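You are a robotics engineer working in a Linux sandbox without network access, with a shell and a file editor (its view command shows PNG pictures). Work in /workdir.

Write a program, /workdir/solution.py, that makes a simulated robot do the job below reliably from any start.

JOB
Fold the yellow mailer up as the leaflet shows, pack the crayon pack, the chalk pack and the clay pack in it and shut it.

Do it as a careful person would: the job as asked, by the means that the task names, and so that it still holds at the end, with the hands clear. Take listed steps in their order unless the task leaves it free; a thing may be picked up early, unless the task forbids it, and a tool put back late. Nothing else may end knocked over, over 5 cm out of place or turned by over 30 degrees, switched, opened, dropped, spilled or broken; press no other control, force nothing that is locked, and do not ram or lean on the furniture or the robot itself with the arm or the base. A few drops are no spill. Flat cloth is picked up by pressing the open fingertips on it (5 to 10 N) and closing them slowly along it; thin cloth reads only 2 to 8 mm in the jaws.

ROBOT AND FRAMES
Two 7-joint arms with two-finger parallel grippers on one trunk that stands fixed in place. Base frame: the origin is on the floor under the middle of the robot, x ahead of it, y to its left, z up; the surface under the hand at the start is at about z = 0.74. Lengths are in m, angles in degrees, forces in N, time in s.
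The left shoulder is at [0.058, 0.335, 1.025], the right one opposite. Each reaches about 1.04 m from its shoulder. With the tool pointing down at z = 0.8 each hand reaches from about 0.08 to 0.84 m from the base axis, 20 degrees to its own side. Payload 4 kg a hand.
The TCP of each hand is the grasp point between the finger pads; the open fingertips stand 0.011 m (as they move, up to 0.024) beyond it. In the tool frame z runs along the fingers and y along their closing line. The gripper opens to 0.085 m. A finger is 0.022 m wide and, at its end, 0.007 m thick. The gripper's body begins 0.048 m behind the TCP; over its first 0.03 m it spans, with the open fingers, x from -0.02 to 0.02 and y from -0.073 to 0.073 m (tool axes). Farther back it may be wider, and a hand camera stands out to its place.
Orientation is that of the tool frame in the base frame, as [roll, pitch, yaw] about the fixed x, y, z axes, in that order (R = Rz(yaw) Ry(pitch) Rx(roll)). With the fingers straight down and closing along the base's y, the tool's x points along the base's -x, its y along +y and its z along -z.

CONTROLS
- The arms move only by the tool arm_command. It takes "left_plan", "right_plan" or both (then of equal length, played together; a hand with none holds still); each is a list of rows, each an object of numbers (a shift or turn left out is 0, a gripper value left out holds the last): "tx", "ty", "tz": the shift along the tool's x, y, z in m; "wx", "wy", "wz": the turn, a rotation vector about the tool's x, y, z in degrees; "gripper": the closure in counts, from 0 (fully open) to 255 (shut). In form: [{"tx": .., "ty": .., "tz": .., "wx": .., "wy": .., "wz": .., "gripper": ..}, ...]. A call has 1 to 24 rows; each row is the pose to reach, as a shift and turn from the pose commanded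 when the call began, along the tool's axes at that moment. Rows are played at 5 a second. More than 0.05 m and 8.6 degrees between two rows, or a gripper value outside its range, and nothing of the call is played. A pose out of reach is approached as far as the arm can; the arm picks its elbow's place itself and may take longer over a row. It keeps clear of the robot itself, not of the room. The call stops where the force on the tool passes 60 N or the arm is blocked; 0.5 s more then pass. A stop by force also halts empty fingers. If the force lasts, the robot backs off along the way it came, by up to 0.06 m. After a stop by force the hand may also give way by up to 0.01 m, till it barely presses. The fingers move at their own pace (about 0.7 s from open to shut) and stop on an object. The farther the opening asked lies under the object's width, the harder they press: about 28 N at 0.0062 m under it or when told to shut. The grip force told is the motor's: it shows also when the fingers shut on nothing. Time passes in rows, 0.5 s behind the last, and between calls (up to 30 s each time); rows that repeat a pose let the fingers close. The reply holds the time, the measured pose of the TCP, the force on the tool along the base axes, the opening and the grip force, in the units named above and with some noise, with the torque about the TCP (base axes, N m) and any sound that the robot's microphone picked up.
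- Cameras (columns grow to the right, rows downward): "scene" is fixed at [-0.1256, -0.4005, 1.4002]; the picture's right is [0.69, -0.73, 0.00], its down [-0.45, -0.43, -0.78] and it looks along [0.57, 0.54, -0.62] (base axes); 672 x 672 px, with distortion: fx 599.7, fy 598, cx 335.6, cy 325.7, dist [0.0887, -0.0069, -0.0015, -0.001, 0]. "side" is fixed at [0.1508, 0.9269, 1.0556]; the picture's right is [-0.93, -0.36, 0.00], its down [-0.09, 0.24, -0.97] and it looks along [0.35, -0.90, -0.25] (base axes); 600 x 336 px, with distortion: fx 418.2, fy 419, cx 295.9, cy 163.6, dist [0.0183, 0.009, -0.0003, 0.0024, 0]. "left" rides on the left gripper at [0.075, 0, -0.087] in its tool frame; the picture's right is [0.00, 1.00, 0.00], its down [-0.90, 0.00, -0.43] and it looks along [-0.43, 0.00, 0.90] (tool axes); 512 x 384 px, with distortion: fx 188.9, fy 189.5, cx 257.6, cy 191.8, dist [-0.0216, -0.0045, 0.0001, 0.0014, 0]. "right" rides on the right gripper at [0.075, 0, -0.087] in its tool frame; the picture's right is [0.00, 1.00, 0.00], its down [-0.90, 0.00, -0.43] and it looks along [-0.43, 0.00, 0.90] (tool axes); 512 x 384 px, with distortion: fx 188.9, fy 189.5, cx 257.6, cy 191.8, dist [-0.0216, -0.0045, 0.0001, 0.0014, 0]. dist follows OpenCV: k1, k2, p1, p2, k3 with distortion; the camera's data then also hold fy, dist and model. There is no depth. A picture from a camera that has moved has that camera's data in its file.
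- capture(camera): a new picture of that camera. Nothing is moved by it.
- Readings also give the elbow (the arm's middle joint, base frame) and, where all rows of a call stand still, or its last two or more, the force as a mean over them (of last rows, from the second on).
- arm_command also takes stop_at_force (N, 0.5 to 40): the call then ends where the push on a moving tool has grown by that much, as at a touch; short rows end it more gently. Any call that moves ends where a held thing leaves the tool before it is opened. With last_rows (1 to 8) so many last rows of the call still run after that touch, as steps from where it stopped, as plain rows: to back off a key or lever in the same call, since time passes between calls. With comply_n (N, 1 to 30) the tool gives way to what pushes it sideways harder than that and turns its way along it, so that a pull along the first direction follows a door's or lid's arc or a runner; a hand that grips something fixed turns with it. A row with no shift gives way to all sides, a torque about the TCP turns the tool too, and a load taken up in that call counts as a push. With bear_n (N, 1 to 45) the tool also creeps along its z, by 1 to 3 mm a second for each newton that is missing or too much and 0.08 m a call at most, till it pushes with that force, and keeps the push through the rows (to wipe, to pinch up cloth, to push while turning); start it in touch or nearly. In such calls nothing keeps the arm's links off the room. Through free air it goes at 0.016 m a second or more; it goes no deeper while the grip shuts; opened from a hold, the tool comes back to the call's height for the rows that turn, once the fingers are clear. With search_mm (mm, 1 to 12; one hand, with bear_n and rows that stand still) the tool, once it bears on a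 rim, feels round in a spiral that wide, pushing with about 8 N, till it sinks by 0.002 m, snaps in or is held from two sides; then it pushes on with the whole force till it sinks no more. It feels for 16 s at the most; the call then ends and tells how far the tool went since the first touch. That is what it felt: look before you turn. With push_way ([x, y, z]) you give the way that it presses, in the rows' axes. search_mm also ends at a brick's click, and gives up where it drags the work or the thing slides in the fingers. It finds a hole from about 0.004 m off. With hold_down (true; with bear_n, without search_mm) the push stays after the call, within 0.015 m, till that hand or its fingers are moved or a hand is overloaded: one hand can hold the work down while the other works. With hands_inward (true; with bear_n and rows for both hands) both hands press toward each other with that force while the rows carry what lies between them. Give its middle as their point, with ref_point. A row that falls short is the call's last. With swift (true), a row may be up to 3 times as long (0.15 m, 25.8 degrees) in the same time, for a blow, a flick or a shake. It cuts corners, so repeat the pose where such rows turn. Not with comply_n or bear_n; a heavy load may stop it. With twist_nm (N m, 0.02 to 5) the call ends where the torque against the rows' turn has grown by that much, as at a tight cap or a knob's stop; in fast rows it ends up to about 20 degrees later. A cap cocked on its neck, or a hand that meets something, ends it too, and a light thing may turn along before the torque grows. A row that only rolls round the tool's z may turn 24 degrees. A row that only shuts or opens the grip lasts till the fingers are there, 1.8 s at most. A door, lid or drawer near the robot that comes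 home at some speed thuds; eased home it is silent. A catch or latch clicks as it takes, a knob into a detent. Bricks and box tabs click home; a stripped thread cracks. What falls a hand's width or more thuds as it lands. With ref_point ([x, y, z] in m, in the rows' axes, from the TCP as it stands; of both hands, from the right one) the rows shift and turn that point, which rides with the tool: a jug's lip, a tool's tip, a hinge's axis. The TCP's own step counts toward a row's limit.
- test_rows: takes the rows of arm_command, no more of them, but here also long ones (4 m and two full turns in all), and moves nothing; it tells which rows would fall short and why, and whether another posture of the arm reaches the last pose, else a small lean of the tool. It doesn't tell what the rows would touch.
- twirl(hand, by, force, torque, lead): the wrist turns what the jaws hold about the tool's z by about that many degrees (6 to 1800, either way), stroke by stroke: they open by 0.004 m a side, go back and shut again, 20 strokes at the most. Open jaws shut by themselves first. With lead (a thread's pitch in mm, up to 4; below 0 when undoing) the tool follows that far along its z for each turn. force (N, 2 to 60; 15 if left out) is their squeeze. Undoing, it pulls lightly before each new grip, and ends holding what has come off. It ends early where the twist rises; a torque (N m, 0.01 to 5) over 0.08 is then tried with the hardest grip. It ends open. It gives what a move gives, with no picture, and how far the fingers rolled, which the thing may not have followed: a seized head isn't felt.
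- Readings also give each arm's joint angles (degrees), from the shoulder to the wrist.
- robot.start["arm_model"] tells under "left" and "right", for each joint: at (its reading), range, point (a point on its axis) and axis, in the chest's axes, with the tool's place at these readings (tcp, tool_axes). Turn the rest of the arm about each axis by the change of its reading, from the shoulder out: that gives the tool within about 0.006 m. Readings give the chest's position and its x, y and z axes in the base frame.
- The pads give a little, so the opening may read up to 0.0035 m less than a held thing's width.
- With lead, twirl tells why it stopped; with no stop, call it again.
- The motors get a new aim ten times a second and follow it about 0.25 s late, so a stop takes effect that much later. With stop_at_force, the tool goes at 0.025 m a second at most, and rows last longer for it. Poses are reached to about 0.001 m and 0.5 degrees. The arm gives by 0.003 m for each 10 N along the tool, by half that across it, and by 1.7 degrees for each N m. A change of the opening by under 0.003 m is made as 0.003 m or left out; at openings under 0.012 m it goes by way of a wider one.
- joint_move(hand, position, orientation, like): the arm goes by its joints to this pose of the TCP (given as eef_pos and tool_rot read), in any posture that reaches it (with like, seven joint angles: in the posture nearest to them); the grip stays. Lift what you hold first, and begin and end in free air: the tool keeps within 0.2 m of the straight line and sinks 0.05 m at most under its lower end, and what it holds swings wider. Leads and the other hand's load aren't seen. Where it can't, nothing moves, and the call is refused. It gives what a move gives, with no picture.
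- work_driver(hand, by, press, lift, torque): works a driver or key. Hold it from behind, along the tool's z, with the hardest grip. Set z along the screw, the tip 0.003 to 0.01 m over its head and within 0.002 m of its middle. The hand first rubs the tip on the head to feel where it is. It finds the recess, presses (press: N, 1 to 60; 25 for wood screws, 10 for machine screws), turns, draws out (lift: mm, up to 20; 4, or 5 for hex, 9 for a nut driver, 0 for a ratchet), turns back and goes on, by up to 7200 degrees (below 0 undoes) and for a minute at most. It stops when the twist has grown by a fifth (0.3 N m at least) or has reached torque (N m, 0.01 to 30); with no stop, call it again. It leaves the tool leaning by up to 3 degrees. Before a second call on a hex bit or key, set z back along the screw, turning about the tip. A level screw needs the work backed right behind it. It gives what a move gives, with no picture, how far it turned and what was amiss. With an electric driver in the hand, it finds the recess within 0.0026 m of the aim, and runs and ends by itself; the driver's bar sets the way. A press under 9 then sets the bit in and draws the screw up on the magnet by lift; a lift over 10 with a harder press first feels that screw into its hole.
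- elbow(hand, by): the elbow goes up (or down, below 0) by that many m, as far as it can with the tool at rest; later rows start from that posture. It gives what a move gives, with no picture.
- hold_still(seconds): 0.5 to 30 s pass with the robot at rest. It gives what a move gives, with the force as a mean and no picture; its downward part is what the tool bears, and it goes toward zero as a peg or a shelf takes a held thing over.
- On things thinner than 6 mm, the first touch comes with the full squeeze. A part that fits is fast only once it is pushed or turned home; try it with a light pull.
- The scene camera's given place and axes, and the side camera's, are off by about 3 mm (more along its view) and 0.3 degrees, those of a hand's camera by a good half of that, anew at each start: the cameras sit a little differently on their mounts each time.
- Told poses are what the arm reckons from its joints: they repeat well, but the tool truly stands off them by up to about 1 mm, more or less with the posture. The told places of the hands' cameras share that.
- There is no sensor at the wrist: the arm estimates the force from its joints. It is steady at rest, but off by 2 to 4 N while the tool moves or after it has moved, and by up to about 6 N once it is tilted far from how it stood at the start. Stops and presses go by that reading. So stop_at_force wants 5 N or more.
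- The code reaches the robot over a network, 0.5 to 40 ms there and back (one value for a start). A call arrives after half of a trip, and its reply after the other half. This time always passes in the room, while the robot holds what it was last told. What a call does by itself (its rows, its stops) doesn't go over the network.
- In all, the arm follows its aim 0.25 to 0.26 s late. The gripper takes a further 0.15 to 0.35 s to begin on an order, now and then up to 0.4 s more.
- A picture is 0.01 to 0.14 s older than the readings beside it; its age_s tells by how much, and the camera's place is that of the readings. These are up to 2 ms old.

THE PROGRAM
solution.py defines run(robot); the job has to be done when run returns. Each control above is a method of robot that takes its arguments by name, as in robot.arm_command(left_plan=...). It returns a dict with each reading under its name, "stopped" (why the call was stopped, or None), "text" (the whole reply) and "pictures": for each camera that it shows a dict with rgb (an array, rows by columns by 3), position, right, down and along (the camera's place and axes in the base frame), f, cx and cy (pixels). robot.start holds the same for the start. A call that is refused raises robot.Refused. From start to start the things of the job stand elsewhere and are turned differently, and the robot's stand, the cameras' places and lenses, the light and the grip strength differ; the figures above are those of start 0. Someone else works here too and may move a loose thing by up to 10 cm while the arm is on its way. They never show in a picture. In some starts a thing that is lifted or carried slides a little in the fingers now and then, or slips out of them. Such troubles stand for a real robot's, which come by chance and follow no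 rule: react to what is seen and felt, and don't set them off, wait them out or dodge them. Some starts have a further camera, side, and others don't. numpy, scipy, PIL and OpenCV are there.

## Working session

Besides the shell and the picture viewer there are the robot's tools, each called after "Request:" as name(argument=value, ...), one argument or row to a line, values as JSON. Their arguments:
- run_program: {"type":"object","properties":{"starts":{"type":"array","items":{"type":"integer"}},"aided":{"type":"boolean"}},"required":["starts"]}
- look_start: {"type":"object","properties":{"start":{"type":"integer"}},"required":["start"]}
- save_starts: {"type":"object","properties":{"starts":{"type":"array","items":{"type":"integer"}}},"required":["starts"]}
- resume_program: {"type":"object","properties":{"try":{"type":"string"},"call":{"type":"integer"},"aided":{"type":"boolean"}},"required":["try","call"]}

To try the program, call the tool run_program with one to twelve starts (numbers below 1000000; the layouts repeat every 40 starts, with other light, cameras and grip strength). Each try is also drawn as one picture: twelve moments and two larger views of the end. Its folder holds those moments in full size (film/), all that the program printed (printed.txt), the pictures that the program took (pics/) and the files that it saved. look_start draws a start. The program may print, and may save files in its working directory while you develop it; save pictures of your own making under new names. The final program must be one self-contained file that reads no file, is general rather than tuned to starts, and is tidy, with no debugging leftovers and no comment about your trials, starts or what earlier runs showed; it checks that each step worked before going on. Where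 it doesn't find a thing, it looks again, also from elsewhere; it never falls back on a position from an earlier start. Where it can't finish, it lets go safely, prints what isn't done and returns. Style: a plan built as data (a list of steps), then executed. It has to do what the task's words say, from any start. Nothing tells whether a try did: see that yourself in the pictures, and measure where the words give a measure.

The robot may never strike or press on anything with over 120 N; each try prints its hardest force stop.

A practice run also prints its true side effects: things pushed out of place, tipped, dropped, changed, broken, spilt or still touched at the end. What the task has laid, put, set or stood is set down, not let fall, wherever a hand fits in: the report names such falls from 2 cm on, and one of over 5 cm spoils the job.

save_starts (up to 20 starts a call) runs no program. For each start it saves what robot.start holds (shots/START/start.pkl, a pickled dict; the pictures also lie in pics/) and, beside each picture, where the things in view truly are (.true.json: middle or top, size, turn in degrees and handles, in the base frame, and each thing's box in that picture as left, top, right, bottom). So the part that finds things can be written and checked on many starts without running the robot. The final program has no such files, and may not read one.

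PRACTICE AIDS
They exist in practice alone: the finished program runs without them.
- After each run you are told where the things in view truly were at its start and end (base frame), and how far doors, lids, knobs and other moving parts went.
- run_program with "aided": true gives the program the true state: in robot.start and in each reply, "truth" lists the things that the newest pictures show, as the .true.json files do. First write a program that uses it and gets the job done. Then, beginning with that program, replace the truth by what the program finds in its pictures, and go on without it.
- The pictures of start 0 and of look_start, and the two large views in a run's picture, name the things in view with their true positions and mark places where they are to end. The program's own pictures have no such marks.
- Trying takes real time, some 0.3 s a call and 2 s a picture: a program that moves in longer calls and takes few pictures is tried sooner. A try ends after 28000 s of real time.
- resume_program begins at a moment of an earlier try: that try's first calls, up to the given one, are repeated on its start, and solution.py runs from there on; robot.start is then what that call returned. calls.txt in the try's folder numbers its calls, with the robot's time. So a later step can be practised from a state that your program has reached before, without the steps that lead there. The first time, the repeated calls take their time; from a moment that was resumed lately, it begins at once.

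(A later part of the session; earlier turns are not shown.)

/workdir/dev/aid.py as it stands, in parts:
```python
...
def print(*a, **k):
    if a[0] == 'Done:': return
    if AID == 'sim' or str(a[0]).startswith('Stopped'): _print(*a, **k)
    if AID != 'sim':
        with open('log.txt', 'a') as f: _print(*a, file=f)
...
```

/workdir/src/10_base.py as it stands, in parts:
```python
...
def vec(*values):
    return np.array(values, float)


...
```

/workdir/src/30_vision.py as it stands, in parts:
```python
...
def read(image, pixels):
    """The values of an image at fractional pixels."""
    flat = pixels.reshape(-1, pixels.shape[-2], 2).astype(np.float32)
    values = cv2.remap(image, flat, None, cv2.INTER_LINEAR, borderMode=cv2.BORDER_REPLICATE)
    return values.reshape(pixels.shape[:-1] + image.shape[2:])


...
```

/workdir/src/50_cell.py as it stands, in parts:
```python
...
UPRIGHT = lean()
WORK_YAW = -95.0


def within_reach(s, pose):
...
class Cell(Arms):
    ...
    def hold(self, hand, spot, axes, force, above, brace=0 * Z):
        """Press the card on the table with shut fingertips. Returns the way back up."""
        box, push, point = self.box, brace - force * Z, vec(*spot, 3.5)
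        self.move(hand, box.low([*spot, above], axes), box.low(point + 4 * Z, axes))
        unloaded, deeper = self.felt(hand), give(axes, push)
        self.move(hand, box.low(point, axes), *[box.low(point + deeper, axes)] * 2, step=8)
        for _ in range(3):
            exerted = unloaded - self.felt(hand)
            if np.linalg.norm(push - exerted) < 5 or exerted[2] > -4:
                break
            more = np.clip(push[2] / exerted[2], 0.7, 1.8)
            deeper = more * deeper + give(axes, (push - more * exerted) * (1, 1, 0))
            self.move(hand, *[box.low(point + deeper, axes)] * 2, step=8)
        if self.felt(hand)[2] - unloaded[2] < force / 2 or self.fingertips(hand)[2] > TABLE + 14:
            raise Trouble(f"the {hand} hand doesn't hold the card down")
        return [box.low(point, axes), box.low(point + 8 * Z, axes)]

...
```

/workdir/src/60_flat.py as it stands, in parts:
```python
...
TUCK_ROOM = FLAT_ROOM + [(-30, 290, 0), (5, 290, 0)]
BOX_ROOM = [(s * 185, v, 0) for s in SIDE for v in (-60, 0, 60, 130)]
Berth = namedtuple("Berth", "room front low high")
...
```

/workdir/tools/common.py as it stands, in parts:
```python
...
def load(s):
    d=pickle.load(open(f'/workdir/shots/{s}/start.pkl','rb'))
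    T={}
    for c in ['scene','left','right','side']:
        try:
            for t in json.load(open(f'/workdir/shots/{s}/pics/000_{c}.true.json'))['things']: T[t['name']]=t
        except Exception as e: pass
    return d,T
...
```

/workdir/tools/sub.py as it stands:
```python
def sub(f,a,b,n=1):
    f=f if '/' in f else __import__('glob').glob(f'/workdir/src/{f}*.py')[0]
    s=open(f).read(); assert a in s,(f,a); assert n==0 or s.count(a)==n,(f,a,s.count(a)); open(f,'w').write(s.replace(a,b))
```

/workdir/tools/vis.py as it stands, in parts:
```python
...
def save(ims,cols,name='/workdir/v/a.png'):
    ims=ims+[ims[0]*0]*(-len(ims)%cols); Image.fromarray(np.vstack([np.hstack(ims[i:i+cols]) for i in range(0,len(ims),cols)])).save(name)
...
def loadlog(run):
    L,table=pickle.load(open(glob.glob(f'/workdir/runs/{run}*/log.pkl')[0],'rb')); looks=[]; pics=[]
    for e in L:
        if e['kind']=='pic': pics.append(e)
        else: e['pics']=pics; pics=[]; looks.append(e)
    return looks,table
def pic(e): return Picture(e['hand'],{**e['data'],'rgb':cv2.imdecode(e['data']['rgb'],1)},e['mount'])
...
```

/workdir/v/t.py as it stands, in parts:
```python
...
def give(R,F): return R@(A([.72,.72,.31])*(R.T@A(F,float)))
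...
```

```bash
cd /workdir; cat src/75_pack.py src/80_lid.py src/90_plan.py dev/aid.py; cat tools/b.sh tools/l.sh tools/t.py tools/r.py
```

```text
# ---------------------------------------------------------------- packing

CARRYING = lean(0, -22)
GRIP = 38


def over_pack(frame, u, z, opening, v=0):
    return frame.low([u, v + 3, z], CARRYING, opening, width=0)


def search_pack(cell, name):
    pack = cell.find(name, cell.pictures)
    for u, v in ((330, 40), (330, -60), (330, 140), (480, 40)):
        if pack and pack.misfit < 4:
            break
        cell.move("right", cell.box.tip([u, v, 290], UPRIGHT))
        pack = cell.find(name, [cell.capture("right")])
    if not pack:
        raise Trouble(f"the {name} is nowhere to be seen")
    return pack


def grasp_frame(pack):
    """Of the two ways round, the one that the right wrist can turn to."""
    return Frame(pack.frame.x, pack.frame.y, pack.frame.yaw % 180 - 180 - 180 * (pack.frame.yaw % 180 > 100))


def pick_pack(cell, name):
    pack = search_pack(cell, name)
    for _ in range(4):
        frame = grasp_frame(pack)
        cell.move("right", over_pack(frame, 0, 130, 62))
        pack = cell.find(name, [cell.capture("right")]) or search_pack(cell, name)
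        if np.hypot(pack.frame.x - frame.x, pack.frame.y - frame.y) < 12:
            break
    frame = grasp_frame(pack)
    cell.move("right", over_pack(frame, 0, pack.base + 30, 62))
    cell.capture("right")
    cell.move("right", over_pack(frame, 0, pack.base + 5.5, 62), step=12)
    cell.move("right", *[over_pack(frame, 0, pack.base + 5.5, GRIP)] * 4)
    cell.move("right", over_pack(frame, 0, pack.base + 25, GRIP), step=12)
    cell.capture("right")
    if not GRIP + 1.5 < cell.opening("right") < PACK_WIDTH + 4:
        raise Trouble(f"the {name} isn't between the jaws")
    cell.move("right", over_pack(frame, 0, 95, GRIP))


def put_pack(cell, name, s):
    """Lay a pack in the mailer. One for a side is set down near the middle, where the jaws have room,
    and pushed over; the middle one is let go just above the floor, between the others."""
    box, u = cell.box, 21 * s
    cell.move("left", box.tip([-200, -25, 290], UPRIGHT))
    pick_pack(cell, name)
    cell.move("right", over_pack(box, 170, 100, GRIP, -70), over_pack(box, u / 2, 90, GRIP, -70))
    cell.capture("right")
    if cell.opening("right") < GRIP + 1.5:
        raise Trouble(f"the {name} has slipped out")
    z = 8.8 if s else 20.5
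    cell.move("right", over_pack(box, u / 2, 80, GRIP))
    cell.move("right", over_pack(box, u / 2, 50, GRIP), over_pack(box, u, 25, GRIP), step=20)
    cell.move("right", over_pack(box, u, z, GRIP), step=6)
    cell.move("right", *[over_pack(box, u, z, 48)] * 3)
    cell.move("right", over_pack(box, u, 30, 48), step=12)
    if s:
        cell.move("right", *[over_pack(box, -13.5 * s, 30, 0)] * 3)
        cell.move("right", over_pack(box, -13.5 * s, 8, 0), *[over_pack(box, 16 * s, 8, 0)] * 2, over_pack(box, 0, 8, 0), step=12)
    cell.move("right", over_pack(box, 0, 70, 48 * (s == 0)), over_pack(box, 0, 100, 48 * (s == 0), -70),
              over_pack(box, 150, 200, 0, -70))


def is_packed(cell, name):
    pack = cell.find(name, cell.pictures)
    return bool(pack) and cell.inside(pack.frame.origin)


# ---------------------------------------------------------------- wings, tuck flap and lid

LID_HINGE, LID_LENGTH = vec(0, 49, 60.4), 94.5


def forward(angle):
    """The upward direction, tipped toward the front wall."""
    return raised(-V, 90 - angle)


def lid_angle(cell):
    return cell.fold["back wall"] + cell.fold["lid"] - 90


def on_flap(lid, flap, radius):
    return LID_HINGE + LID_LENGTH * forward(lid) + radius * forward(lid + flap)


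def fold_wing(cell, s):
    """Sweep a wing of the standing lid round its hinge; the lid gives way a little meanwhile."""
    box, hand, rest = cell.box, SIDE[s], lid_angle(cell)

    def at(angle, radius=38, dz=0, deeper=0, load=1):
        lid = rest + load * np.interp(angle, [0, 15, 90, 165, 180], [0, 9, 0, -10, -13])
        inward = forward(lid + 90)
        along, push = s * cos(angle) * U + sin(angle) * inward, -s * sin(angle) * U + cos(angle) * inward
        axes = lean(s * np.interp(angle, [0, 90, 170], [26, 30, 22]), np.interp(angle, [0, 90, 170], [0, -12, -25]))
        point = LID_HINGE + s * 82 * U + 48 * forward(lid) + radius * along + dz * Z
        return box.tip(point - push * (thickness(axes, push) + HALF_CARD - deeper), axes)

    release = side_hold(cell, s)
    cell.move(hand, at(0, 130, 40, -5), at(0, 110, 20, -22), at(0, 38, 0, -16))
    cell.move(hand, *[at(a, deeper=np.interp(a, [0, 120, 180], [2, 3, 4])) for a in [*range(0, 181, 10), 180, 180]])
    cell.move(hand, *[at(a, load=(a - 75) / 105) for a in range(168, 71, -12)], at(72, 70, 20, -6, load=0))
    cell.move(SIDE[-s], *release)


def fold_tuck(cell):
    """Press on the edge of the tuck flap, along the lid, till the flap has buckled past square."""
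    box, rest, start = cell.box, lid_angle(cell), cell.fold["tuck flap"]

    def at(flap, force=0, lid=13, back=0):
        axes = lean(0, -np.interp(flap, [20, 60, 110], [5, 14, 32]))
        return box.tip(on_flap(lid, flap, 54) - back * axes[:, 2] - 0.5 * force * forward(lid), axes)

    cell.move("left", box.tip([-220, -20, 250], UPRIGHT))
    cell.move("right", box.tip([30, -20, 280], UPRIGHT), at(start, lid=rest, back=50), at(start, lid=rest, back=8))
    cell.move("right", at(start, lid=rest), at(start, 8, rest + 1), at(start, 14, rest + 6), step=4)
    cell.move("right", *[at(flap, min(22, 6.5 / sin(flap)), np.interp(flap, [start, start + 12], [rest + 6, 13]))
                         for flap in [*np.linspace(start, 110, 19)[1:], 110, 110]])
    cell.move("right", *[at(flap, lid=(flap - 45) / 5) for flap in range(100, 44, -11)], at(45, lid=0, back=30),
              box.tip([30, -20, 280], UPRIGHT))


def shut_lid(cell):
    """Squeeze lid and tuck flap into a V between the jaws, carry them down till the flap is behind the
    front wall, let the flap go and press the lid home."""
    box, rest, start = cell.box, lid_angle(cell), cell.fold["tuck flap"]
    bite, folded = 30, 122
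    narrow = 2 * bite * cos(folded / 2) + 2 * HALF_CARD * sin(folded / 2)

    def jaws(point, tilt, width, deeper):
        # Leaning back, the arm reaches only if it also leans to its own side.
        aside = np.interp(tilt, [-10, 20], [0, 16])
        point = point + (deeper - 11 * sin(aside)) * lean(0, tilt)[:, 2] + 29 * sin(aside) * U
        return box.tip(point, turn(U, -tilt) @ lean(aside, 0, -90), width)

    def by_flap(lid, flap, tilt, width, deeper):
        point = on_flap(lid, flap, bite) - HALF_CARD * forward(lid + flap + 90) + width / 2 * forward(-90 - tilt)
        return jaws(point, tilt, width, deeper)

    def by_lid(lid, tilt, width, deeper=2.5):
        point = LID_HINGE + (LID_LENGTH - bite) * forward(lid) - HALF_CARD * forward(lid + 90)
        return jaws(point - width / 2 * forward(-90 - tilt), tilt, width, deeper)

    def on_lid(z):
        return box.tip([0, -32, z], lean(0, -8, -90))

    cell.move("left", box.tip([-260, -60, 250], UPRIGHT))
    cell.move("right", box.tip([150, -25, 270], lean(0, 0, -90)), by_flap(rest, start, 6, 66, -50))
    cell.move("right", by_flap(rest, start, 20, 66, -6), step=20)
    cell.move("right", *[by_flap(rest + (10 - rest) * k, start + (folded - start) * k, 20,
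                                 66 + (narrow - 66) * k ** 2, 2.5 * k) for k in [*np.linspace(0, 1, 11), 1]], step=20)
    for first, last in ((10, 45), (45, 56), (56, 66)):
        cell.move("right", *[by_lid(lid, 90 - folded / 2 - lid, narrow) for lid in np.arange(last, first, -3.5)[::-1]],
                  step=20)
    cell.move("right", *[by_lid(66, -36, width) for width in (38, 44, 50, 56, 56, 56)], step=20)
    cell.move("right", *[by_lid(lid, -36, 56) for lid in (70, 74, 78, 82, 86, 88, 88)], step=20)
    cell.move("right", *[by_lid(lid, -36, 56, 0) for lid in range(84, 63, -4)], by_lid(64, -36, 56, -60), step=20)
    cell.move("right", on_lid(140), on_lid(110))
    cell.move("right", on_lid(64), *[on_lid(50)] * 3, on_lid(62), step=5)
    cell.move("right", on_lid(130))


# ---------------------------------------------------------------- the plan

Step = namedtuple("Step", "name act arguments likely check")
# act(cell, *arguments) does the step; likely holds the angles at which creases should then rest;
# check(cell) tells from the newest look whether the step is done.


def placing(name, berth):
    return Step(name, drag, (berth,), {}, lambda cell: lies_in(cell, berth))


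def folding(name, act, arguments, goals, also=None):
    """goals gives each crease its least, likely and greatest angle; also, other creases that move."""
    likely = {**(also or {}), **{crease: angles[1] for crease, angles in goals.items()}}
    return Step(name, act, arguments, likely,
                lambda cell: all(low <= cell.fold[crease] <= high for crease, (low, _, high) in goals.items()))


def packing(name, s):
    return Step(f"pack the {name}", put_pack, (name, s), {}, lambda cell: is_packed(cell, name))


PLAN = [
    placing("lay the blank straight", FOR_CREASING),
    *[folding(f"crease the {side} inner wall", lift_side, (s,), {f"{side} inner wall": (13, 20, 60)})
      for s, side in SIDE.items()],
    folding("crease the tuck flap", lift_tuck, (), {"tuck flap": (13, 19, 60)}),
    placing("bring the front wall onto the table", FOR_FRONT),
    folding("crease the front wall", lift_front, (), {"front wall": (11, 17, 60)}),
    folding("fold the front wall up", fold_front, (), {"front wall": (68, 78, 100)}),
    placing("bring the tuck flap within reach", FOR_BACK),
    folding("fold the back wall up", fold_back, (), {"back wall": (68, 78, 100)}, {"lid": 0}),
    placing("bring the sides within reach", FOR_SIDES),
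    *[folding(f"fold the {side} {wall} ear in", fold_ear, (s, wall), {f"{side} {wall} ear": (78, 90, 110)},
              {f"{wall} wall": 68}) for s, side in SIDE.items() for wall in ("front", "back")],
    folding("push the walls upright", raise_walls, (), {"front wall": (72, 76, 92), "back wall": (72, 76, 92)}),
    *[step for s, side in SIDE.items() for step in (
        folding(f"roll the {side} side over", roll_side, (s,), {f"{side} outer wall": (24, 36, 96)},
                {f"{side} wall top": 56, f"{side} inner wall": 25}),
        folding(f"lock the {side} side", lock_side, (s,), {f"{side} outer wall": (84, 90, 96)},
                {f"{side} wall top": 93, f"{side} inner wall": 86, "front wall": 88, "back wall": 88}))],
    placing("bring the box near the packs", FOR_PACKING),
    *[folding(f"fold the {side} wing in", fold_wing, (s,), {f"{side} lid wing": (80, 90, 110)}, {"lid": 0})
      for s, side in SIDE.items()],
    packing("crayon pack", -1),
    packing("chalk pack", 1),
    packing("clay pack", 0),
    folding("fold the tuck flap", fold_tuck, (), {"tuck flap": (48, 58, 90)}, {"lid": 0}),
    folding("shut the lid", shut_lid, (), {"lid": (86, 91, 97)}, {"tuck flap": 88}),
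]
ATTEMPTS = 4


def carry_out(cell, step):
    """Do a step and look whether it worked; try again where it didn't."""
    for cell.attempt in range(ATTEMPTS):
        if step.check(cell):
            return
        try:
            step.act(cell, *step.arguments)
        except Trouble as trouble:
            print(f"Trouble with '{step.name}': {trouble}")
            cell.let_go()
        cell.look(step.likely)
    if not step.check(cell):
        raise Trouble(f"'{step.name}' didn't work in {ATTEMPTS} attempts")


def run(robot):
    cell, steps = Cell(robot), list(PLAN)
    try:
        take_posture(cell)
        survey(cell)
        cell.look({})
        while steps:
            carry_out(cell, steps[0])
            print("Done:", steps.pop(0).name)
    except Trouble as trouble:
        cell.let_go()
        print(f"Stopped: {trouble}. Not done: {'; '.join(step.name for step in steps)}.")


# ================= PRACTICE ADD-ON (never in the final file) =================
import pickle, time, traceback, zlib, base64
np.set_printoptions(precision=1, suppress=True, linewidth=200)
AID = globals().get('AID', 'truth')   # 'truth': control by truth, 'vision': only log, 'sim': surrogate
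TRUTH, LOG, TRACE, NOW = {}, [], [], dict(step='start')
SHORT = {n: ''.join(w[0] for w in n.split()) for n in NAMES[1:]}
SHORT.update({'lid': 'lid', 'tuck flap': 'tuck'})
_call, _look, _capture, _carry, _init = Arms.call, Cell.look, Cell.capture, carry_out, Arms.__init__
CLOCK = [0]
def absorb(rep):
    CLOCK[0] += 1
    tr = rep.get('truth')
    if tr:
        for t in (tr['things'] if isinstance(tr, dict) else tr): TRUTH[t['name']] = dict(t, at=CLOCK[0], n=len(LOG))
def init(self, robot): _init(self, robot); self.calls = globals().get('FIRST_CALL', 0); absorb(robot.start)
def call(self, control, **a):
    r = _call(self, control, **a); absorb(r); self.calls += 1
    if r.get('stopped') or 'click' in r.get('text', '') or 'thud' in r.get('text', '') or 'out of reach' in r.get('text', ''):
        print(f"   [{self.calls}]", ' | '.join(l[:150] for l in r.get('text', '').split('\n') if any(k in l for k in ('stopped', 'heard', 'out of reach'))))
    if control != 'capture':
        TRACE.append(dict(n=self.calls, step=NOW['step'], who=[f.name for f in traceback.extract_stack()[-7:-1]], time=r.get('time'), text=r.get('text'), box=getattr(self, 'mailer', None) and self.mailer.state, hands=[h for h in HANDS if h + '_plan' in a], rows={h: a[h + '_plan'][-1] for h in HANDS if h + '_plan' in a},
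            aim={h: tuple(self.aim[h]) for h in HANDS}, pose={h: tuple(self.measured(h)) for h in HANDS}, force={h: self.force(h) for h in HANDS}, q={h: self.reading[h + '_joint angles'] for h in HANDS}, elbow={h: self.reading[h + '_elbow'] for h in HANDS}, grip={h: self.reading[h + '_gripper_force'] for h in HANDS} if AID != 'sim' else 0)) if AID != 'sim' else 0
    if control == 'arm_command':
        for h in HANDS: NOW['peak'] = max(NOW.get('peak', 0), np.linalg.norm(self.force(h)))
    return r
def true_state(cell, since):
    m = TRUTH['yellow mailer']; P = [[0, 0]]; Q = [m['centre'][:2]]
    for k, p in {'back wall': (0, 49), 'front wall': (0, -49), 'right outer wall': (93.4, 0), 'left outer wall': (-93.4, 0)}.items():
        t = TRUTH.get('yellow mailer ' + k)
        if t and t['at'] >= since and 'pivot' in t: P.append(p); Q.append(t['pivot'][:2])
    c = (np.array(Q) * 1000 - np.array(P) @ turn(Z, m['yaw'])[:2, :2].T).mean(0)
    f = [TRUTH['yellow mailer ' + n]['now'] if TRUTH.get('yellow mailer ' + n, {'at': -1})['at'] >= since else np.nan for n in NAMES[1:]]
    return np.array([*c, m['yaw'], *f])
def capture(self, hand):
    p = _capture(self, hand)
    LOG.append(dict(kind='pic', step=NOW['step'], hand=hand, data={**p.data, 'rgb': cv2.imencode('.png', np.asarray(p.data['rgb']))[1]}, mount=p.mount, tcp=tuple(self.measured(hand)), packs={k: TRUTH.get(k) for k in PACK_COLOURS}))
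    return p
def look(self, likely):
    before = self.mailer; t0 = CLOCK[0]; prior = before.changed(likely); q = 1; cpu = time.time()
    if AID == 'sim': self.mailer = prior; self.park(); seen = None
    elif AID == 'truth':
        self.mailer = prior; self.park(); t0 = CLOCK[0]; self.pictures = [self.capture(h) for h in HANDS]; self.call('capture', camera='scene'); seen, q = track(prior, self.pictures, likely)
    else: _look(self, likely); seen = self.mailer
    true = true_state(self, t0) if 'yellow mailer' in TRUTH else None
    LOG.append(dict(kind='look', step=NOW['step'], before=before.state, likely=dict(likely), true=true, seen=seen and seen.state, calls=self.calls))
    if AID != 'vision':
        s = np.where(np.isfinite(true), true, (seen or prior).state)
        if seen and q > 0.7 and np.abs(seen.state[:3] - true[:3]).max() < 2.5: s[:3] = seen.state[:3]
        self.mailer = Mailer(s)
    s = self.mailer.state; ref = s if true is None else np.where(np.isfinite(true), true, s)
    print(f"[{self.calls} {self.reading['time']:.0f}s F{NOW.pop('peak', 0):.0f}] {NOW['step']}:", ref[:3], ' '.join(f"{SHORT[n]}={a:.0f}" for n, a, b in zip(NAMES[1:], ref[3:], before.state[3:]) if abs(a - b) > 2.5),
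          *([f"| q{q:.2f}", (seen.state - true)[:3], ' '.join(f"{SHORT[n]}{d:+.0f}" for n, d in zip(NAMES[1:], (seen.state - true)[3:]) if abs(d) > 4)] if seen and true is not None else []), flush=True)
    if 'pack' in NOW['step']: print('    packs', *[np.r_[self.box.to_local(1000 * np.array(t['centre'])), wrap(t['yaw'] - self.box.yaw - 90, 180), t['tilt']].round() for t in map(TRUTH.get, PACK_COLOURS) if t])
    if AID != 'sim': pickle.dump((LOG, self.table and vars(self.table)), open('log.pkl', 'wb')); dump()
def dump(): pickle.dump(TRACE, open('trace.pkl', 'wb'))
def carry_out(cell, step):
    NOW['step'] = step.name
    try: _carry(cell, step)
    finally: AID != 'sim' and dump()
Arms.call, Cell.look, Cell.capture, Arms.__init__ = call, look, capture, init
_print = print
def print(*a, **k):
    if a[0] == 'Done:': return
    if AID == 'sim' or str(a[0]).startswith('Stopped'): _print(*a, **k)
    if AID != 'sim':
        with open('log.txt', 'a') as f: _print(*a, file=f)
def resume(robot, first, last=None):
    """Go on from a moment of an earlier try, with the step whose name begins with first."""
    cell = Cell(robot); names = [s.name for s in PLAN]; i = next(k for k, n in enumerate(names) if n.startswith(first)); j = next(k for k, n in enumerate(names) if n.startswith(last)) + 1 if last else None
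    f = {}
    for s in PLAN[:i]: f.update(s.likely)
    if 'SAVED' not in globals(): m = TRUTH['yellow mailer']; cell.mailer = Mailer([1000 * m['centre'][0], 1000 * m['centre'][1], m['yaw']] + [0] * 16).changed(f)
    cell.table = TableMap.__new__(TableMap); cell.table.edge = globals().get('EDGE', 230); cell.table.distance = np.full((290, 380), 99, np.float32); cell.table.distance[:, :int((globals().get('TRAY', -60) + 450) / 3)] = -9
    if 'SAVED' in globals():
        state, mounts, cell.table.edge, distance = pickle.loads(zlib.decompress(base64.b64decode(SAVED)))
        cell.mailer, cell.table.distance = Mailer(state), np.array(distance, np.float32); cell.mounts.update({h: np.array(m) for h, m in mounts.items()})
    try:
        cell.look({})
        for s in PLAN[i:j]: carry_out(cell, s)
    except Trouble as t: cell.let_go(); print('Stopped:', t)
    return cell
if AID == 'sim':
    def survey(cell):
        m = TRUTH['yellow mailer']; cell.mailer = Mailer([1000 * m['centre'][0], 1000 * m['centre'][1], m['yaw']] + [0] * 16)
    def find(self, name, pictures): t = TRUTH[name]; return Pack(Frame(1000 * t['centre'][0], 1000 * t['centre'][1], t['yaw'] + 90), 5, 0)
    Cell.find = find; Cell.capture = lambda s, h: None
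#!/bin/bash
# tools/b.sh final | truth | vision [extra.py] : build solution.py from src/
cd /workdir
if [ "$1" = final ]; then cat src/*.py > solution.py; else (cat src/*.py; echo "AID='$1'"; cat dev/aid.py $2) > solution.py; fi
python3 -m py_compile solution.py
#!/bin/bash
# tools/l.sh RUN [grep -v pattern]: short form of log.txt
for d in /workdir/runs/$1*; do echo "== ${d##*/}"; grep -v "heard: click" $d/log.txt | sed -E -e 's/ the / /g; s/(crease|fold|bring|roll|lock|pack) (right|left)/\1 \2/; s/right/R/g; s/left/L/g; s/ wall//g; s/ +/ /g; s/\. / /g; s/\.\]/]/g; s/, approached as far as arm can//; s/; commanded pose.*//; s/ (in|up|over):/:/; s/\[ /[/g' | grep -v "${2:-zzzz}" | cut -c1-${W:-130}; done
"""tools/t.py RUN first last [q] : per call: tip (box frame), aim - tip, force"""
exec(open('/workdir/tools/vis.py').read())
T=pickle.load(open(glob.glob(f'/workdir/runs/{sys.argv[1]}*/trace.pkl')[0],'rb')); np.set_printoptions(precision=0,suppress=True)
f=lambda a,p=0:' '.join(f'{x:.{p}f}' for x in a)
for e in T:
    if int(sys.argv[2])<=e['n']<=int(sys.argv[3]):
        B=Frame(*e['box'][:3]); out=[]
        for h in e['hands']:
            p,R,o=e['pose'][h]; r=e['rows'][h]; a=e['aim'][h][0]+e['aim'][h][1]@vec(r['tx'],r['ty'],r['tz'])*1000
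            out.append(f"{h[0]} tip {f(B.to_local(p+finger_length(o)*R[:,2]),1)} off {f((a-p)@B.axes)} F {f(e['force'][h]@B.axes)}"+(f" o {o:.1f}/{e['grip'][h]:.0f}" if o>1 else '')+(f" q {f(e['q'][h])} el {f(np.array(e['elbow'][h])*1000)}" if len(sys.argv)>4 else ''))
        print(e['n'],[w for w in e['who'] if w not in('call','play','move','move_both')][-1][:9],' | '.join(out))
"""tools/r.py RUN CALL MODE 'first' ['last'] [extra.py] : build a solution.py that resumes after the look that ended at CALL"""
import sys,os,zlib,base64
exec(open('/workdir/tools/vis.py').read())
L,t=loadlog(sys.argv[1]); n=int(sys.argv[2]); e=next(e for e in L if e['calls']==n)
s=np.where(np.isfinite(e['true']),e['true'],e['seen']) if e['true'] is not None else e['seen']
m={p['hand']:list(map(float,p['mount'])) for p in e['pics']}
blob=base64.b64encode(zlib.compress(pickle.dumps((list(map(float,s)),m,float(t['edge']),np.clip(t['distance'],-120,120).astype(int).tolist())),9)).decode()
a=sys.argv[4:]; extra=open(a.pop()).read() if a[-1].endswith('.py') else ''
open('/workdir/v/resume.py','w').write(f"FIRST_CALL={n}\nSAVED='{blob}'\ndef run(robot): resume(robot,{','.join(map(repr,a))})\n"+extra)
os.system(f'/workdir/tools/b.sh {sys.argv[3]} v/resume.py')
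```

```bash
cd /workdir; W=200 tools/l.sh 061; python3 tools/t.py 061_start28 48 56; python3 tools/t.py 061_start26 69 77
```

```text
== 061_start2
[18 20s F3] start: [329.3 181 -101 ] | q0.98 [-1 -0 -0.5] 
[27 29s F10] lay blank straight: [341 186.8 -95 ] | q0.98 [-0.7 0.5 -0.4] 
[47 52s F34] crease R inner: [341 187.1 -95 ] riw=18 | q0.98 [-0.9 0 -0.4] 
[69 77s F32] crease L inner: [340.8 186.3 -95 ] liw=20 | q0.97 [-0.6 -0.2 -0.4] 
[91 104s F52] crease tuck flap: [339.8 185.1 -95 ] tuck=17 | q0.91 [-1.1 -0.4 -0 ] 
[100 115s F10] bring front onto table: [361.8 244.4 -94 ] | q0.98 [-0.4 -0 -0 ] 
[123 142s F48] crease front: [362.3 245 -94 ] fw=18 lfe=0 | q0.97 [-1 -0 -0.1] 
[137 164s F42] fold front: [362 245 -94] fw=73 rfe=-10 lfe=-10 | q0.97 [-0.5 0.2 -0.1] 
[146 175s F8] bring tuck flap within reach: [341 187.3 -96 ] | q0.89 [-1.1 -0.1 -0.3] 
[167 213s F41] fold back: [340 187 -96] bw=75 tuck=22 rbe=-5 lbe=-5 | q0.87 [-0.3 -0.1 -0.3] rbe+4
[176 224s F8] bring sides within reach: [447 219 -97] bw=70 | q0.81 [-0.7 -0.9 0.3] 
[190 246s F47] fold R front ear: [446 219 -97] fw=56 rfe=92 | q0.84 [-0.1 -0.7 0.3] 
[203 267s F48] fold R back ear: [445 219 -97] bw=56 rbe=93 | q0.88 [0.1 0 0.4] 
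[217 289s F42] fold L front ear: [445 218 -97] lfe=94 | q0.88 [-0.1 -0.4 0.4] 
[231 310s F45] fold L back ear: [444 217 -97] lbe=94 | q0.89 [0.2 -0.3 0.4] 
[248 335s F47] pushs upR: [444 217 -96] fw=75 bw=73 | q0.91 [-0.2 -0.3 -0.5] 
[263 362s F44] roll R side: [442.4 217.4 -96 ] rbe=73 row=47 rwt=54 | q0.90 [-0.1 -0.1 -0.4] rbe+19
[290 404s F42] lock R side: [442.2 217.9 -97 ] fw=82 bw=84 rfe=89 rbe=89 row=90 rwt=94 riw=85 lfe=90 lbe=90 | q0.88 [-2.4 0.3 -0.1] rbe-15 rwt+12 lbe+4
[306 433s F40] roll L side: [441.7 217.4 -97 ] fw=84 low=45 lwt=56 liw=24 | q0.71 [-2.2 1.7 0.1] liw+5
[332 478s F45] lock L side: [440 217.7 -96 ] fw=82 low=90 lwt=94 liw=85 | q0.89 [-2.2 0.8 -0.4] 
[342 498s F3] bring box near packs: [465 136 -95] fw=91 | q0.72 [-2.1 0.5 -0.4] tuck-16
 packs [320 -123 13 -66 0] [293 -49 13 -75 0] [266 27 13 -67 0]
[355 518s F46] fold R wing: [464 137 -95] rlw=94 | q0.84 [-2.1 1.2 -0.1] 
[369 539s F40] fold L wing: [463 136 -95] llw=94 | q0.86 [-1.8 -0.6 -0.1] 
[393 566s F4] pack crayon pack: [463 136 -95] fw=94 | q0.87 [-1.7 -0.1 -0.3] 
 packs [-48 3 11 -9 0] [293 -47 13 -75 0] [265 28 13 -67 0]
[417 595s F4] pack chalk pack: [463 136 -95] | q0.82 [-1.5 0.4 -0.2] 
 packs [-47 3 11 -9 0] [49 3 11 7 0] [266 28 13 -67 0]
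[439 617s F5] pack clay pack: [463 136 -95] | q0.84 [-1.7 0.3 -0.2] 
 packs [-48 3 11 -8 0] [50 3 11 6 0] [1 1 11 -4 0]
[448 631s F4] fold tuck flap: [463 136 -95] lid=1 tuck=58 | q0.86 [-1.6 -0.3 -0.3] 
[465 662s F5] shut lid: [466.7 141.3 -95 ] fw=90 lid=92 tuck=91 | q0.85 [-1.5 0.1 -0.6] lid-15
== 061_start26
[18 21s F3] start: [348 149.3 -90 ] | q0.99 [-0.6 -0.1 -0.3] 
[27 31s F9] lay blank straight: [401 205.1 -94 ] | q0.98 [-0.7 -0.2 0.5] 
[48 56s F32] crease R inner: [400 205.1 -94 ] riw=21 | q0.99 [-0.2 0.3 0.4] 
[69 83s F34] crease L inner: [400.3 205 -94 ] liw=19 | q0.98 [-0.2 -0.1 0.5] 
 [75] stopped in row 2 (R hand): arm was blocked (hand on something outside)
Trouble with 'crease tuck flap': stopped in row 2 (R hand): arm was blocked (hand on something outside)
[85 106s F40] crease tuck flap: [401 204.1 -94 ] | q0.98 [-0.6 -0.1 0.4] 
 [91] stopped in row 2 (R hand): arm was blocked (hand on something outside)
Trouble with 'crease tuck flap': stopped in row 2 (R hand): arm was blocked (hand on something outside)
[101 128s F42] crease tuck flap: [401 204.1 -94 ] | q0.98 [-0.4 -0.3 0.3] 
 [107] stopped in row 3 (R hand): arm was blocked (hand on something outside)
Trouble with 'crease tuck flap': stopped in row 3 (R hand): arm was blocked (hand on something outside)
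[117 151s F37] crease tuck flap: [401 203.7 -94 ] | q0.98 [-0.9 -0.2 0.3] 
 [123] stopped in row 2 (R hand): arm was blocked (hand on something outside)
Trouble with 'crease tuck flap': stopped in row 2 (R hand): arm was blocked (hand on something outside)
[133 174s F42] crease tuck flap: [401 203 -94] | q0.98 [-0.4 0.2 0.2] 
Stopped: 'crease tuck flap' didn't work in 4 attempts Not done: crease tuck flap; bring front onto table; crease front; fold front up; bring tuck flap within reach; fold back up; bring sides within re
== 061_start28
[18 23s F2] start: [506.5 162.7 -110 ] | q0.98 [-0.1 -0.8 0.5] 
[27 34s F9] lay blank straight: [483.3 215 -96 ] | q0.98 [0.1 -0.3 -0 ] 
[48 58s F35] crease R inner: [483 215.3 -96 ] riw=20 | q0.98 [0.2 -0.5 -0 ] 
 [54] stopped in row 4 (R hand): arm was blocked (hand on something outside)
Trouble with 'crease L inner': stopped in row 4 (R hand): arm was blocked (hand on something outside)
[64 80s F18] crease L inner: [483.6 214.5 -96 ] | q0.98 [0 -0.5 0.1] 
 [70] stopped in row 3 (R hand): arm was blocked (hand on something outside)
Trouble with 'crease L inner': stopped in row 3 (R hand): arm was blocked (hand on something outside)
[80 103s F21] crease L inner: [483.6 213.8 -96 ] | q0.98 [0.2 -0.8 0.1] 
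 [86] stopped in row 3 (R hand): arm was blocked (hand on something outside)
Trouble with 'crease L inner': stopped in row 3 (R hand): arm was blocked (hand on something outside)
[96 126s F22] crease L inner: [484.1 213 -96 ] | q0.98 [0.3 -0.6 0.2] 
 [102] stopped in row 4 (R hand): arm was blocked (hand on something outside)
Trouble with 'crease L inner': stopped in row 4 (R hand): arm was blocked (hand on something outside)
[112 147s F24] crease L inner: [484.6 213 -96 ] | q0.98 [-0 -0.5 0.2] 
Stopped: 'crease L inner' didn't work in 4 attempts Not done: crease L inner; crease tuck flap; bring front onto table; crease front; fold front up; bring tuck flap within reach; fold back up; bring s
== 061_start4
[18 38s F2] start: [350.8 319.8 -83 ] | q0.99 [-0.3 0.2 0.4] 
[27 47s F10] lay blank straight: [369.3 302.9 -93 ] | q0.99 [0.2 -0.4 -0.6] 
[47 72s F31] crease R inner: [369 303.1 -94 ] riw=16 | q0.99 [-0.4 0.1 0.4] 
 [53] stopped in row 4 (R hand): arm was blocked (hand on something outside)
Trouble with 'crease L inner': stopped in row 4 (R hand): arm was blocked (hand on something outside)
[63 94s F17] crease L inner: [369 303 -93] | q0.99 [0 0 -0.6] 
 [69] stopped in row 4 (R hand): arm was blocked (hand on something outside)
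Trouble with 'crease L inner': stopped in row 4 (R hand): arm was blocked (hand on something outside)
[79 117s F20] crease L inner: [369.3 302 -93 ] | q0.99 [-0.3 0.1 -0.4] liw+4
 [85] stopped in row 4 (R hand): arm was blocked (hand on something outside)
Trouble with 'crease L inner': stopped in row 4 (R hand): arm was blocked (hand on something outside)
[95 140s F22] crease L inner: [369.3 301.3 -93 ] | q0.99 [-0 0 -0.4] liw+5
 [101] stopped in row 4 (R hand): arm was blocked (hand on something outside)
Trouble with 'crease L inner': stopped in row 4 (R hand): arm was blocked (hand on something outside)
[111 164s F25] crease L inner: [370 302 -93] | q0.99 [-0.5 -0.7 -0.4] liw+4
Stopped: 'crease L inner' didn't work in 4 attempts Not done: crease L inner; crease tuck flap; bring front onto table; crease front; fold front up; bring tuck flap within reach; fold back up; bring s
49 lift_edge l tip -231.3 -1.3 59.6 off -0 1 0 F 0 2 0 | r tip -132.7 -1.0 64.1 off 1 1 -1 F 1 -3 -2
50 lift_edge l tip -231.4 -0.4 9.2 off -0 0 1 F -1 1 0
51 hold r tip -132.6 0.1 12.2 off 1 -0 -1 F 1 -2 -0
52 hold r tip -131.9 -0.3 4.0 off 5 0 -10 F -3 -3 8
53 hold r tip -131.8 -0.2 3.4 off 6 -1 -19 F 2 -5 17
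54 hold r tip -131.8 0.2 5.1 off 11 -6 -38 F 2 -3 0
55 let_go l tip -231.3 -1.1 9.6 off -0 0 -0 F -0 1 0
56 let_go l tip -231.4 -0.8 40.0 off 0 -0 -1 F -1 0 -1
70 lift_edge l tip -13.1 275.4 60.4 off 1 0 -0 F -1 -0 -2 | r tip 9.3 180.2 63.7 off 1 -0 1 F -1 -2 -1
71 lift_edge l tip -13.9 273.8 9.7 off 2 2 0 F 0 -2 -2
72 hold r tip 9.7 181.0 12.3 off 0 -1 -1 F -3 0 -1
73 hold r tip 10.5 181.0 4.6 off 8 -1 -18 F -7 -2 19
74 hold r tip 10.5 180.9 4.8 off 12 -3 -34 F -6 -4 39
75 hold r tip 10.5 181.4 5.7 off 12 -8 -39 F -3 -1 2
76 let_go l tip -13.6 274.6 9.7 off 0 0 0 F 0 -2 -1
77 let_go l tip -13.2 275.0 38.5 off -0 -0 2 F -1 -0 -2
```

```bash
cd /workdir; cat tools/vis.py; cat > v/offs.py <<'E'
exec(open('/workdir/tools/vis.py').read())
out=[]
for f in glob.glob('/workdir/runs/0[56]*/trace.pkl'):
    T=pickle.load(open(f,'rb'))
    for e in T:
        for h in e['hands']:
            p,R,o=e['pose'][h]; r=e['rows'][h]; a=e['aim'][h][0]+e['aim'][h][1]@vec(r['tx'],r['ty'],r['tz'])*1000
            d=np.linalg.norm(a-p)
            if d>26: out.append((round(d,1),f.split('/')[-2],e['n'],h[0],e['step'][:22],round(np.linalg.norm(e['force'][h])),'BLOCK' if 'blocked' in e['text'] else ''))
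for o in sorted(out,reverse=True)[:40]: print(*o)
E
python3 v/offs.py
```

```text
import sys,glob,pickle,time,json
from PIL import Image
exec(''.join(open(f).read() for f in sorted(glob.glob('/workdir/src/[123]*.py'))))
np.set_printoptions(precision=2,suppress=True,linewidth=200)
def true_mailer(T):
    m=T['yellow mailer']; P=[[0,0]]; Q=[m['centre'][:2]]
    f={n:T.get('yellow mailer '+n,{}).get('now',0) for n in NAMES[1:]}
    return Mailer([m['centre'][0]*1000,m['centre'][1]*1000,m['yaw'],*f.values()])
def draw(m,p,k=2,crop=None):
    im=cv2.resize(np.asarray(p.data['rgb']),None,fx=k,fy=k,interpolation=cv2.INTER_CUBIC); e=visible_edges(m,p); d=find_edges(e,p,2) if len(e.panel) else []
    for q,o,x in zip(e.pixel,e.outer,d): cv2.circle(im,tuple(np.round(((q+.5)*k-.5)*8).astype(int)),8,(255,0,0) if not abs(x)<1.5 else (0,90,255) if o else (0,255,255),-1,shift=3)
    return im if crop is None else im[crop[0]*k:crop[1]*k]
def save(ims,cols,name='/workdir/v/a.png'):
    ims=ims+[ims[0]*0]*(-len(ims)%cols); Image.fromarray(np.vstack([np.hstack(ims[i:i+cols]) for i in range(0,len(ims),cols)])).save(name)
SHORT={n:''.join(w[0] for w in n.split()) for n in NAMES[1:]}; SHORT.update({'lid':'lid','tuck flap':'tuck'})
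def loadlog(run):
    L,table=pickle.load(open(glob.glob(f'/workdir/runs/{run}*/log.pkl')[0],'rb')); looks=[]; pics=[]
    for e in L:
        if e['kind']=='pic': pics.append(e)
        else: e['pics']=pics; pics=[]; looks.append(e)
    return looks,table
def pic(e): return Picture(e['hand'],{**e['data'],'rgb':cv2.imdecode(e['data']['rgb'],1)},e['mount'])
def show(s,ref=None,tol=2.5): return ' '.join(f'{SHORT[n]}={a:.0f}' for k,(n,a) in enumerate(zip(NAMES[1:],s[3:])) if np.isfinite(a) and (ref is None or not abs(a-ref[3+k])<tol))
44.2 061_start4 101 r crease the left inner  4 BLOCK
43.9 061_start4 69 r crease the left inner  2 BLOCK
43.8 061_start4 85 r crease the left inner  4 BLOCK
42.8 061_start26 107 r crease the tuck flap 3 BLOCK
42.6 061_start28 102 r crease the left inner  4 BLOCK
41.9 061_start26 75 r crease the tuck flap 3 BLOCK
40.4 061_start4 53 r crease the left inner  4 BLOCK
40.4 061_start26 91 r crease the tuck flap 1 BLOCK
40.3 061_start28 54 r crease the left inner  4 BLOCK
40.3 061_start2 311 r lock the left side 44 
39.6 061_start26 123 r crease the tuck flap 2 BLOCK
39.5 061_start2 222 r fold the left back ear 45 
39.4 061_start28 86 r crease the left inner  3 BLOCK
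39.3 061_start2 85 r crease the tuck flap 47 
39.3 061_start2 75 r crease the tuck flap 47 
39.2 061_start2 295 r roll the left side ove 40 
38.7 061_start2 77 r crease the tuck flap 52 
38.1 061_start2 208 r fold the left front ea 42 
36.9 061_start26 90 r crease the tuck flap 42 
36.1 061_start2 74 r crease the tuck flap 42 
35.9 061_start26 74 r crease the tuck flap 40 
35.6 061_start28 70 r crease the left inner  2 BLOCK
35.4 061_start26 122 r crease the tuck flap 42 
34.1 061_start26 106 r crease the tuck flap 37 
33.2 061_start2 360 r fold the left wing in 40 
32.9 061_start2 63 r crease the left inner  32 
32.9 061_start2 53 r crease the left inner  31 
32.5 060_start5 76 r crease the tuck flap 41 
32.1 060_start5 84 r crease the tuck flap 37 
32.0 060_start5 74 r crease the tuck flap 36 
31.1 061_start26 63 r crease the left inner  32 
31.1 061_start26 54 r crease the left inner  31 
29.9 061_start2 55 r crease the left inner  32 
28.5 061_start26 56 r crease the left inner  34 
26.4 061_start2 112 r crease the front wall 31 
26.3 061_start2 294 r roll the left side ove 27 
26.3 061_start2 207 r fold the left front ea 27 
26.1 061_start2 114 r crease the front wall 29 
26.1 061_start2 110 r crease the front wall 31 
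26.0 061_start2 111 r crease the front wall 30 
```

```bash
cd /workdir; cat v/berths.py; cat tools/dry2.py; ls runs | tail -22 | tr '\n' ' '
```

```text
import sys,glob,pickle
exec(''.join(open(f).read() for f in sorted(glob.glob('/workdir/src/*.py'))))
class C: pass
for d in sorted(glob.glob('runs/057_start*/shots.pkl')):
    shots,T=pickle.load(open(d,'rb')); c=C(); c.table=TableMap([Picture('left' if k%2==0 else 'right',p,np.zeros(6)) for k,p in enumerate(shots)])
    print(d[14:16],c.table.edge,*[f"{best_place(c,b)}/{berth_cost(c,b._replace(low=(0,0),high=(999,999)),best_place(c,b)[None],WORK_YAW,0)[0]:.0f}" for b in (FOR_CREASING,FOR_FRONT,FOR_BACK,FOR_SIDES,FOR_PACKING)])
"""kinematic dry run of src/: for each step and mailer place, the least joint margin (deg; X = unreachable)"""
import sys,glob,pickle
exec(''.join(open(f).read() for f in sorted(glob.glob('/workdir/src/*.py'))))
A=np.array; Rot=Rotation; exec(open('/workdir/dev/kin.py').read())
S=pickle.load(open('/workdir/shots/34/start.pkl','rb')); arms={h:Arm(S,h) for h in HANDS}
Q0=dict(left=[-24,30,-58,85,25,80,147],right=[-16,28,-50,80,21,82,146])
class Fake:
    class Refused(Exception): pass
    def __init__(s): s.q={h:np.radians(Q0[h]) for h in HANDS}; s.pose={h:arms[h].fk(s.q[h])[:2] for h in HANDS}; s.worst=(99,''); s.start=s.rep(); s.cross=9
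    def rep(s):
        r=dict(stopped=None,text='')
        for h in HANDS: r.update({h+'_eef_pos':s.pose[h][0],h+'_tool_rot':Rot.from_matrix(s.pose[h][1]).as_euler('xyz',degrees=True),h+'_ft_force':[0,0,0],h+'_opening':0.0416})
        return r
    def arm_command(s,left_plan=None,right_plan=None):
        for h,pl in (('left',left_plan),('right',right_plan)):
            p0,R0=s.pose[h]
            for k,r in enumerate(pl or []):
                p=p0+R0@A([r[k] for k in('tx','ty','tz')]); R=R0@Rot.from_rotvec([r[k] for k in('wx','wy','wz')],degrees=True).as_matrix(); s.pose[h]=(p,R)
                if k%2 and k<len(pl)-1: continue
                s.q[h],e=arms[h].ik(p,R,s.q[h],push=0.15); mg=np.degrees(np.minimum(s.q[h]-arms[h].lo,arms[h].hi-s.q[h]))
                s.worst=min(s.worst,(-1 if e>1e-3 else mg.min(),f'{h[0]}{mg.argmin()+1}'))
                w=p-0.312*R[:,2]
                if h=='right' and w[1]>0.1: s.cross=min(s.cross,w[0])
        return s.rep()
def hold(self,hand,spot,axes,force,above,brace=0):
    p=vec(*spot,3.5); self.move(hand,self.box.low([*spot,above],axes),self.box.low(p+give(axes,-force*Z),axes)); return [self.box.low(p+8*Z,axes)]
Cell.hold=hold; Cell.capture=lambda s,h:None; Cell.glance=lambda *a:None; pick_pack=lambda c,n:c.move('right',over_pack(c.box,300,95,GRIP))
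def trial(step,folds,x,y):
    f=Fake(); c=Cell(f); c.mailer=Mailer([x,y,WORK_YAW]+[0]*16).changed(folds); c.park(); step.act(c,*step.arguments); c.mailer=c.mailer.changed(step.likely); c.park(); return f
places=[tuple(map(int,a.split(','))) for a in sys.argv[2:]]; folds={}; print(' '*22,*[f'{x},{y}'.ljust(11) for x,y in places])
for step in PLAN:
    if step.act is not drag and any(k in step.name for k in sys.argv[1].split(',')):
        R=[trial(step,folds,*p) for p in places]
        print(step.name[-22:].ljust(22),*[((f"{'X' if f.worst[0]<0 else round(f.worst[0])}:{f.worst[1]}" if f.worst[0]<14 else '.')+(f' w{f.cross*1000:.0f}' if f.cross<0.3 else '')).ljust(11) for f in R],flush=True)
    folds.update(step.likely)
057_start0 057_start15 057_start16 057_start2 057_start26 057_start27 057_start28 057_start39 057_start4 057_start5 057_start7 057_start8 058_start26 058_start28 058_start4 058_start5 059_start5 060_start5 061_start2 061_start26 061_start28 061_start4 
```

```bash
cd /workdir; python3 - <<'E'
exec(open('tools/sub.py').read())
sub('60',"BOX_ROOM = [(s * 185, v, 0)","BOX_ROOM = [(s * 135, v, 0)")
sub('50',"""            more = np.clip(push[2] / exerted[2], 0.7, 1.8)
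            deeper = more * deeper + give(axes, (push - more * exerted) * (1, 1, 0))
""","""            more = np.clip(push[2] / exerted[2], 0.7, min(1.8, MOST_LAG / np.linalg.norm(deeper)))
            deeper = more * deeper + give(axes, (push - more * exerted) * (1, 1, 0))
""")
sub('50',"WORK_YAW = -95.0\n","WORK_YAW = -95.0\nMOST_LAG = 30.0  # an arm that stays much farther behind its aim counts as blocked\n")
E
cat tools/sub.py; python3 v/berths.py; python3 tools/dry2.py 'wing,fold the tuck,shut,pack the cl' 450,130 470,150 450,190 470,190 440,215 420,190
```

```text
def sub(f,a,b,n=1):
    f=f if '/' in f else __import__('glob').glob(f'/workdir/src/{f}*.py')[0]
    s=open(f).read(); assert a in s,(f,a); assert n==0 or s.count(a)==n,(f,a,s.count(a)); open(f,'w').write(s.replace(a,b))
0/ 199.0 [372 228]/0 [402 218]/0 [372 228]/0 [448 220]/0 [468 130]/0
15 232.0 [360 200]/0 [402 248]/0 [360 200]/0 [450 218]/0 [468 130]/0
16 274.0 [412 214]/0 [458 214]/0 [414 214]/0 [450 218]/0 [468 130]/0
2/ 190.0 [340 186]/0 [352 190]/0 [340 186]/0 [450 218]/0 [468 130]/0
26 196.0 [410 214]/0 [410 214]/0 [410 214]/0 [450 218]/0 [468 130]/0
28 379.0 [478 214]/0 [518 214]/0 [458 214]/0 [458 218]/0 [468 130]/0
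39 232.0 [390 250]/0 [410 248]/0 [390 250]/0 [458 244]/0 [468 130]/0
4/ 232.0 [376 298]/0 [386 298]/0 [376 298]/0 [428 302]/0 [468 188]/0
7/ 199.0 [334 180]/0 [352 182]/0 [334 180]/0 [450 218]/0 [466 130]/0
8/ 190.0 [376 224]/0 [402 230]/0 [376 224]/0 [450 218]/0 [468 130]/0
                       450,130     470,150     450,190     470,190     440,215     420,190    
fold the right wing in .           .           12:l7       13:l7       10:l7       9:l7       
fold the left wing in  11:l7       10:l7       9:l7        9:l7        9:l7        9:l7       
pack the clay pack     . w258      13:l7 w273  10:l7 w252  11:l7 w272  10:l7 w237  9:l7 w222  
fold the tuck flap     . w256      13:l7 w276  10:l7 w256  10:l7 w276  10:l7 w246  9:l7 w226  
shut the lid           10:l7 w190  10:l7 w210  8:l7 w190   8:l7 w210   8:l7 w180   8:l7 w160  
```

```bash
cd /workdir; cat > v/p.py <<'E'
exec(open('/workdir/tools/vis.py').read())
L,t=loadlog('061_start2/'[:-1]+'')
E
ls runs/061_start2/ ; cat > v/p.py <<'E'
exec(open('/workdir/tools/vis.py').read())
L,table=pickle.load(open('/workdir/runs/061_start2/log.pkl','rb'))
P=[e for e in L if e['kind']=='pic' and 'chalk' in e['step']]
print(len(P))
save([np.asarray(pic(e).data['rgb']) for e in P],3)
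E
python3 v/p.py
```

```text
calls.txt
film
film.png
log.pkl
log.txt
pics
printed.txt
solution.py
trace.pkl
6
```

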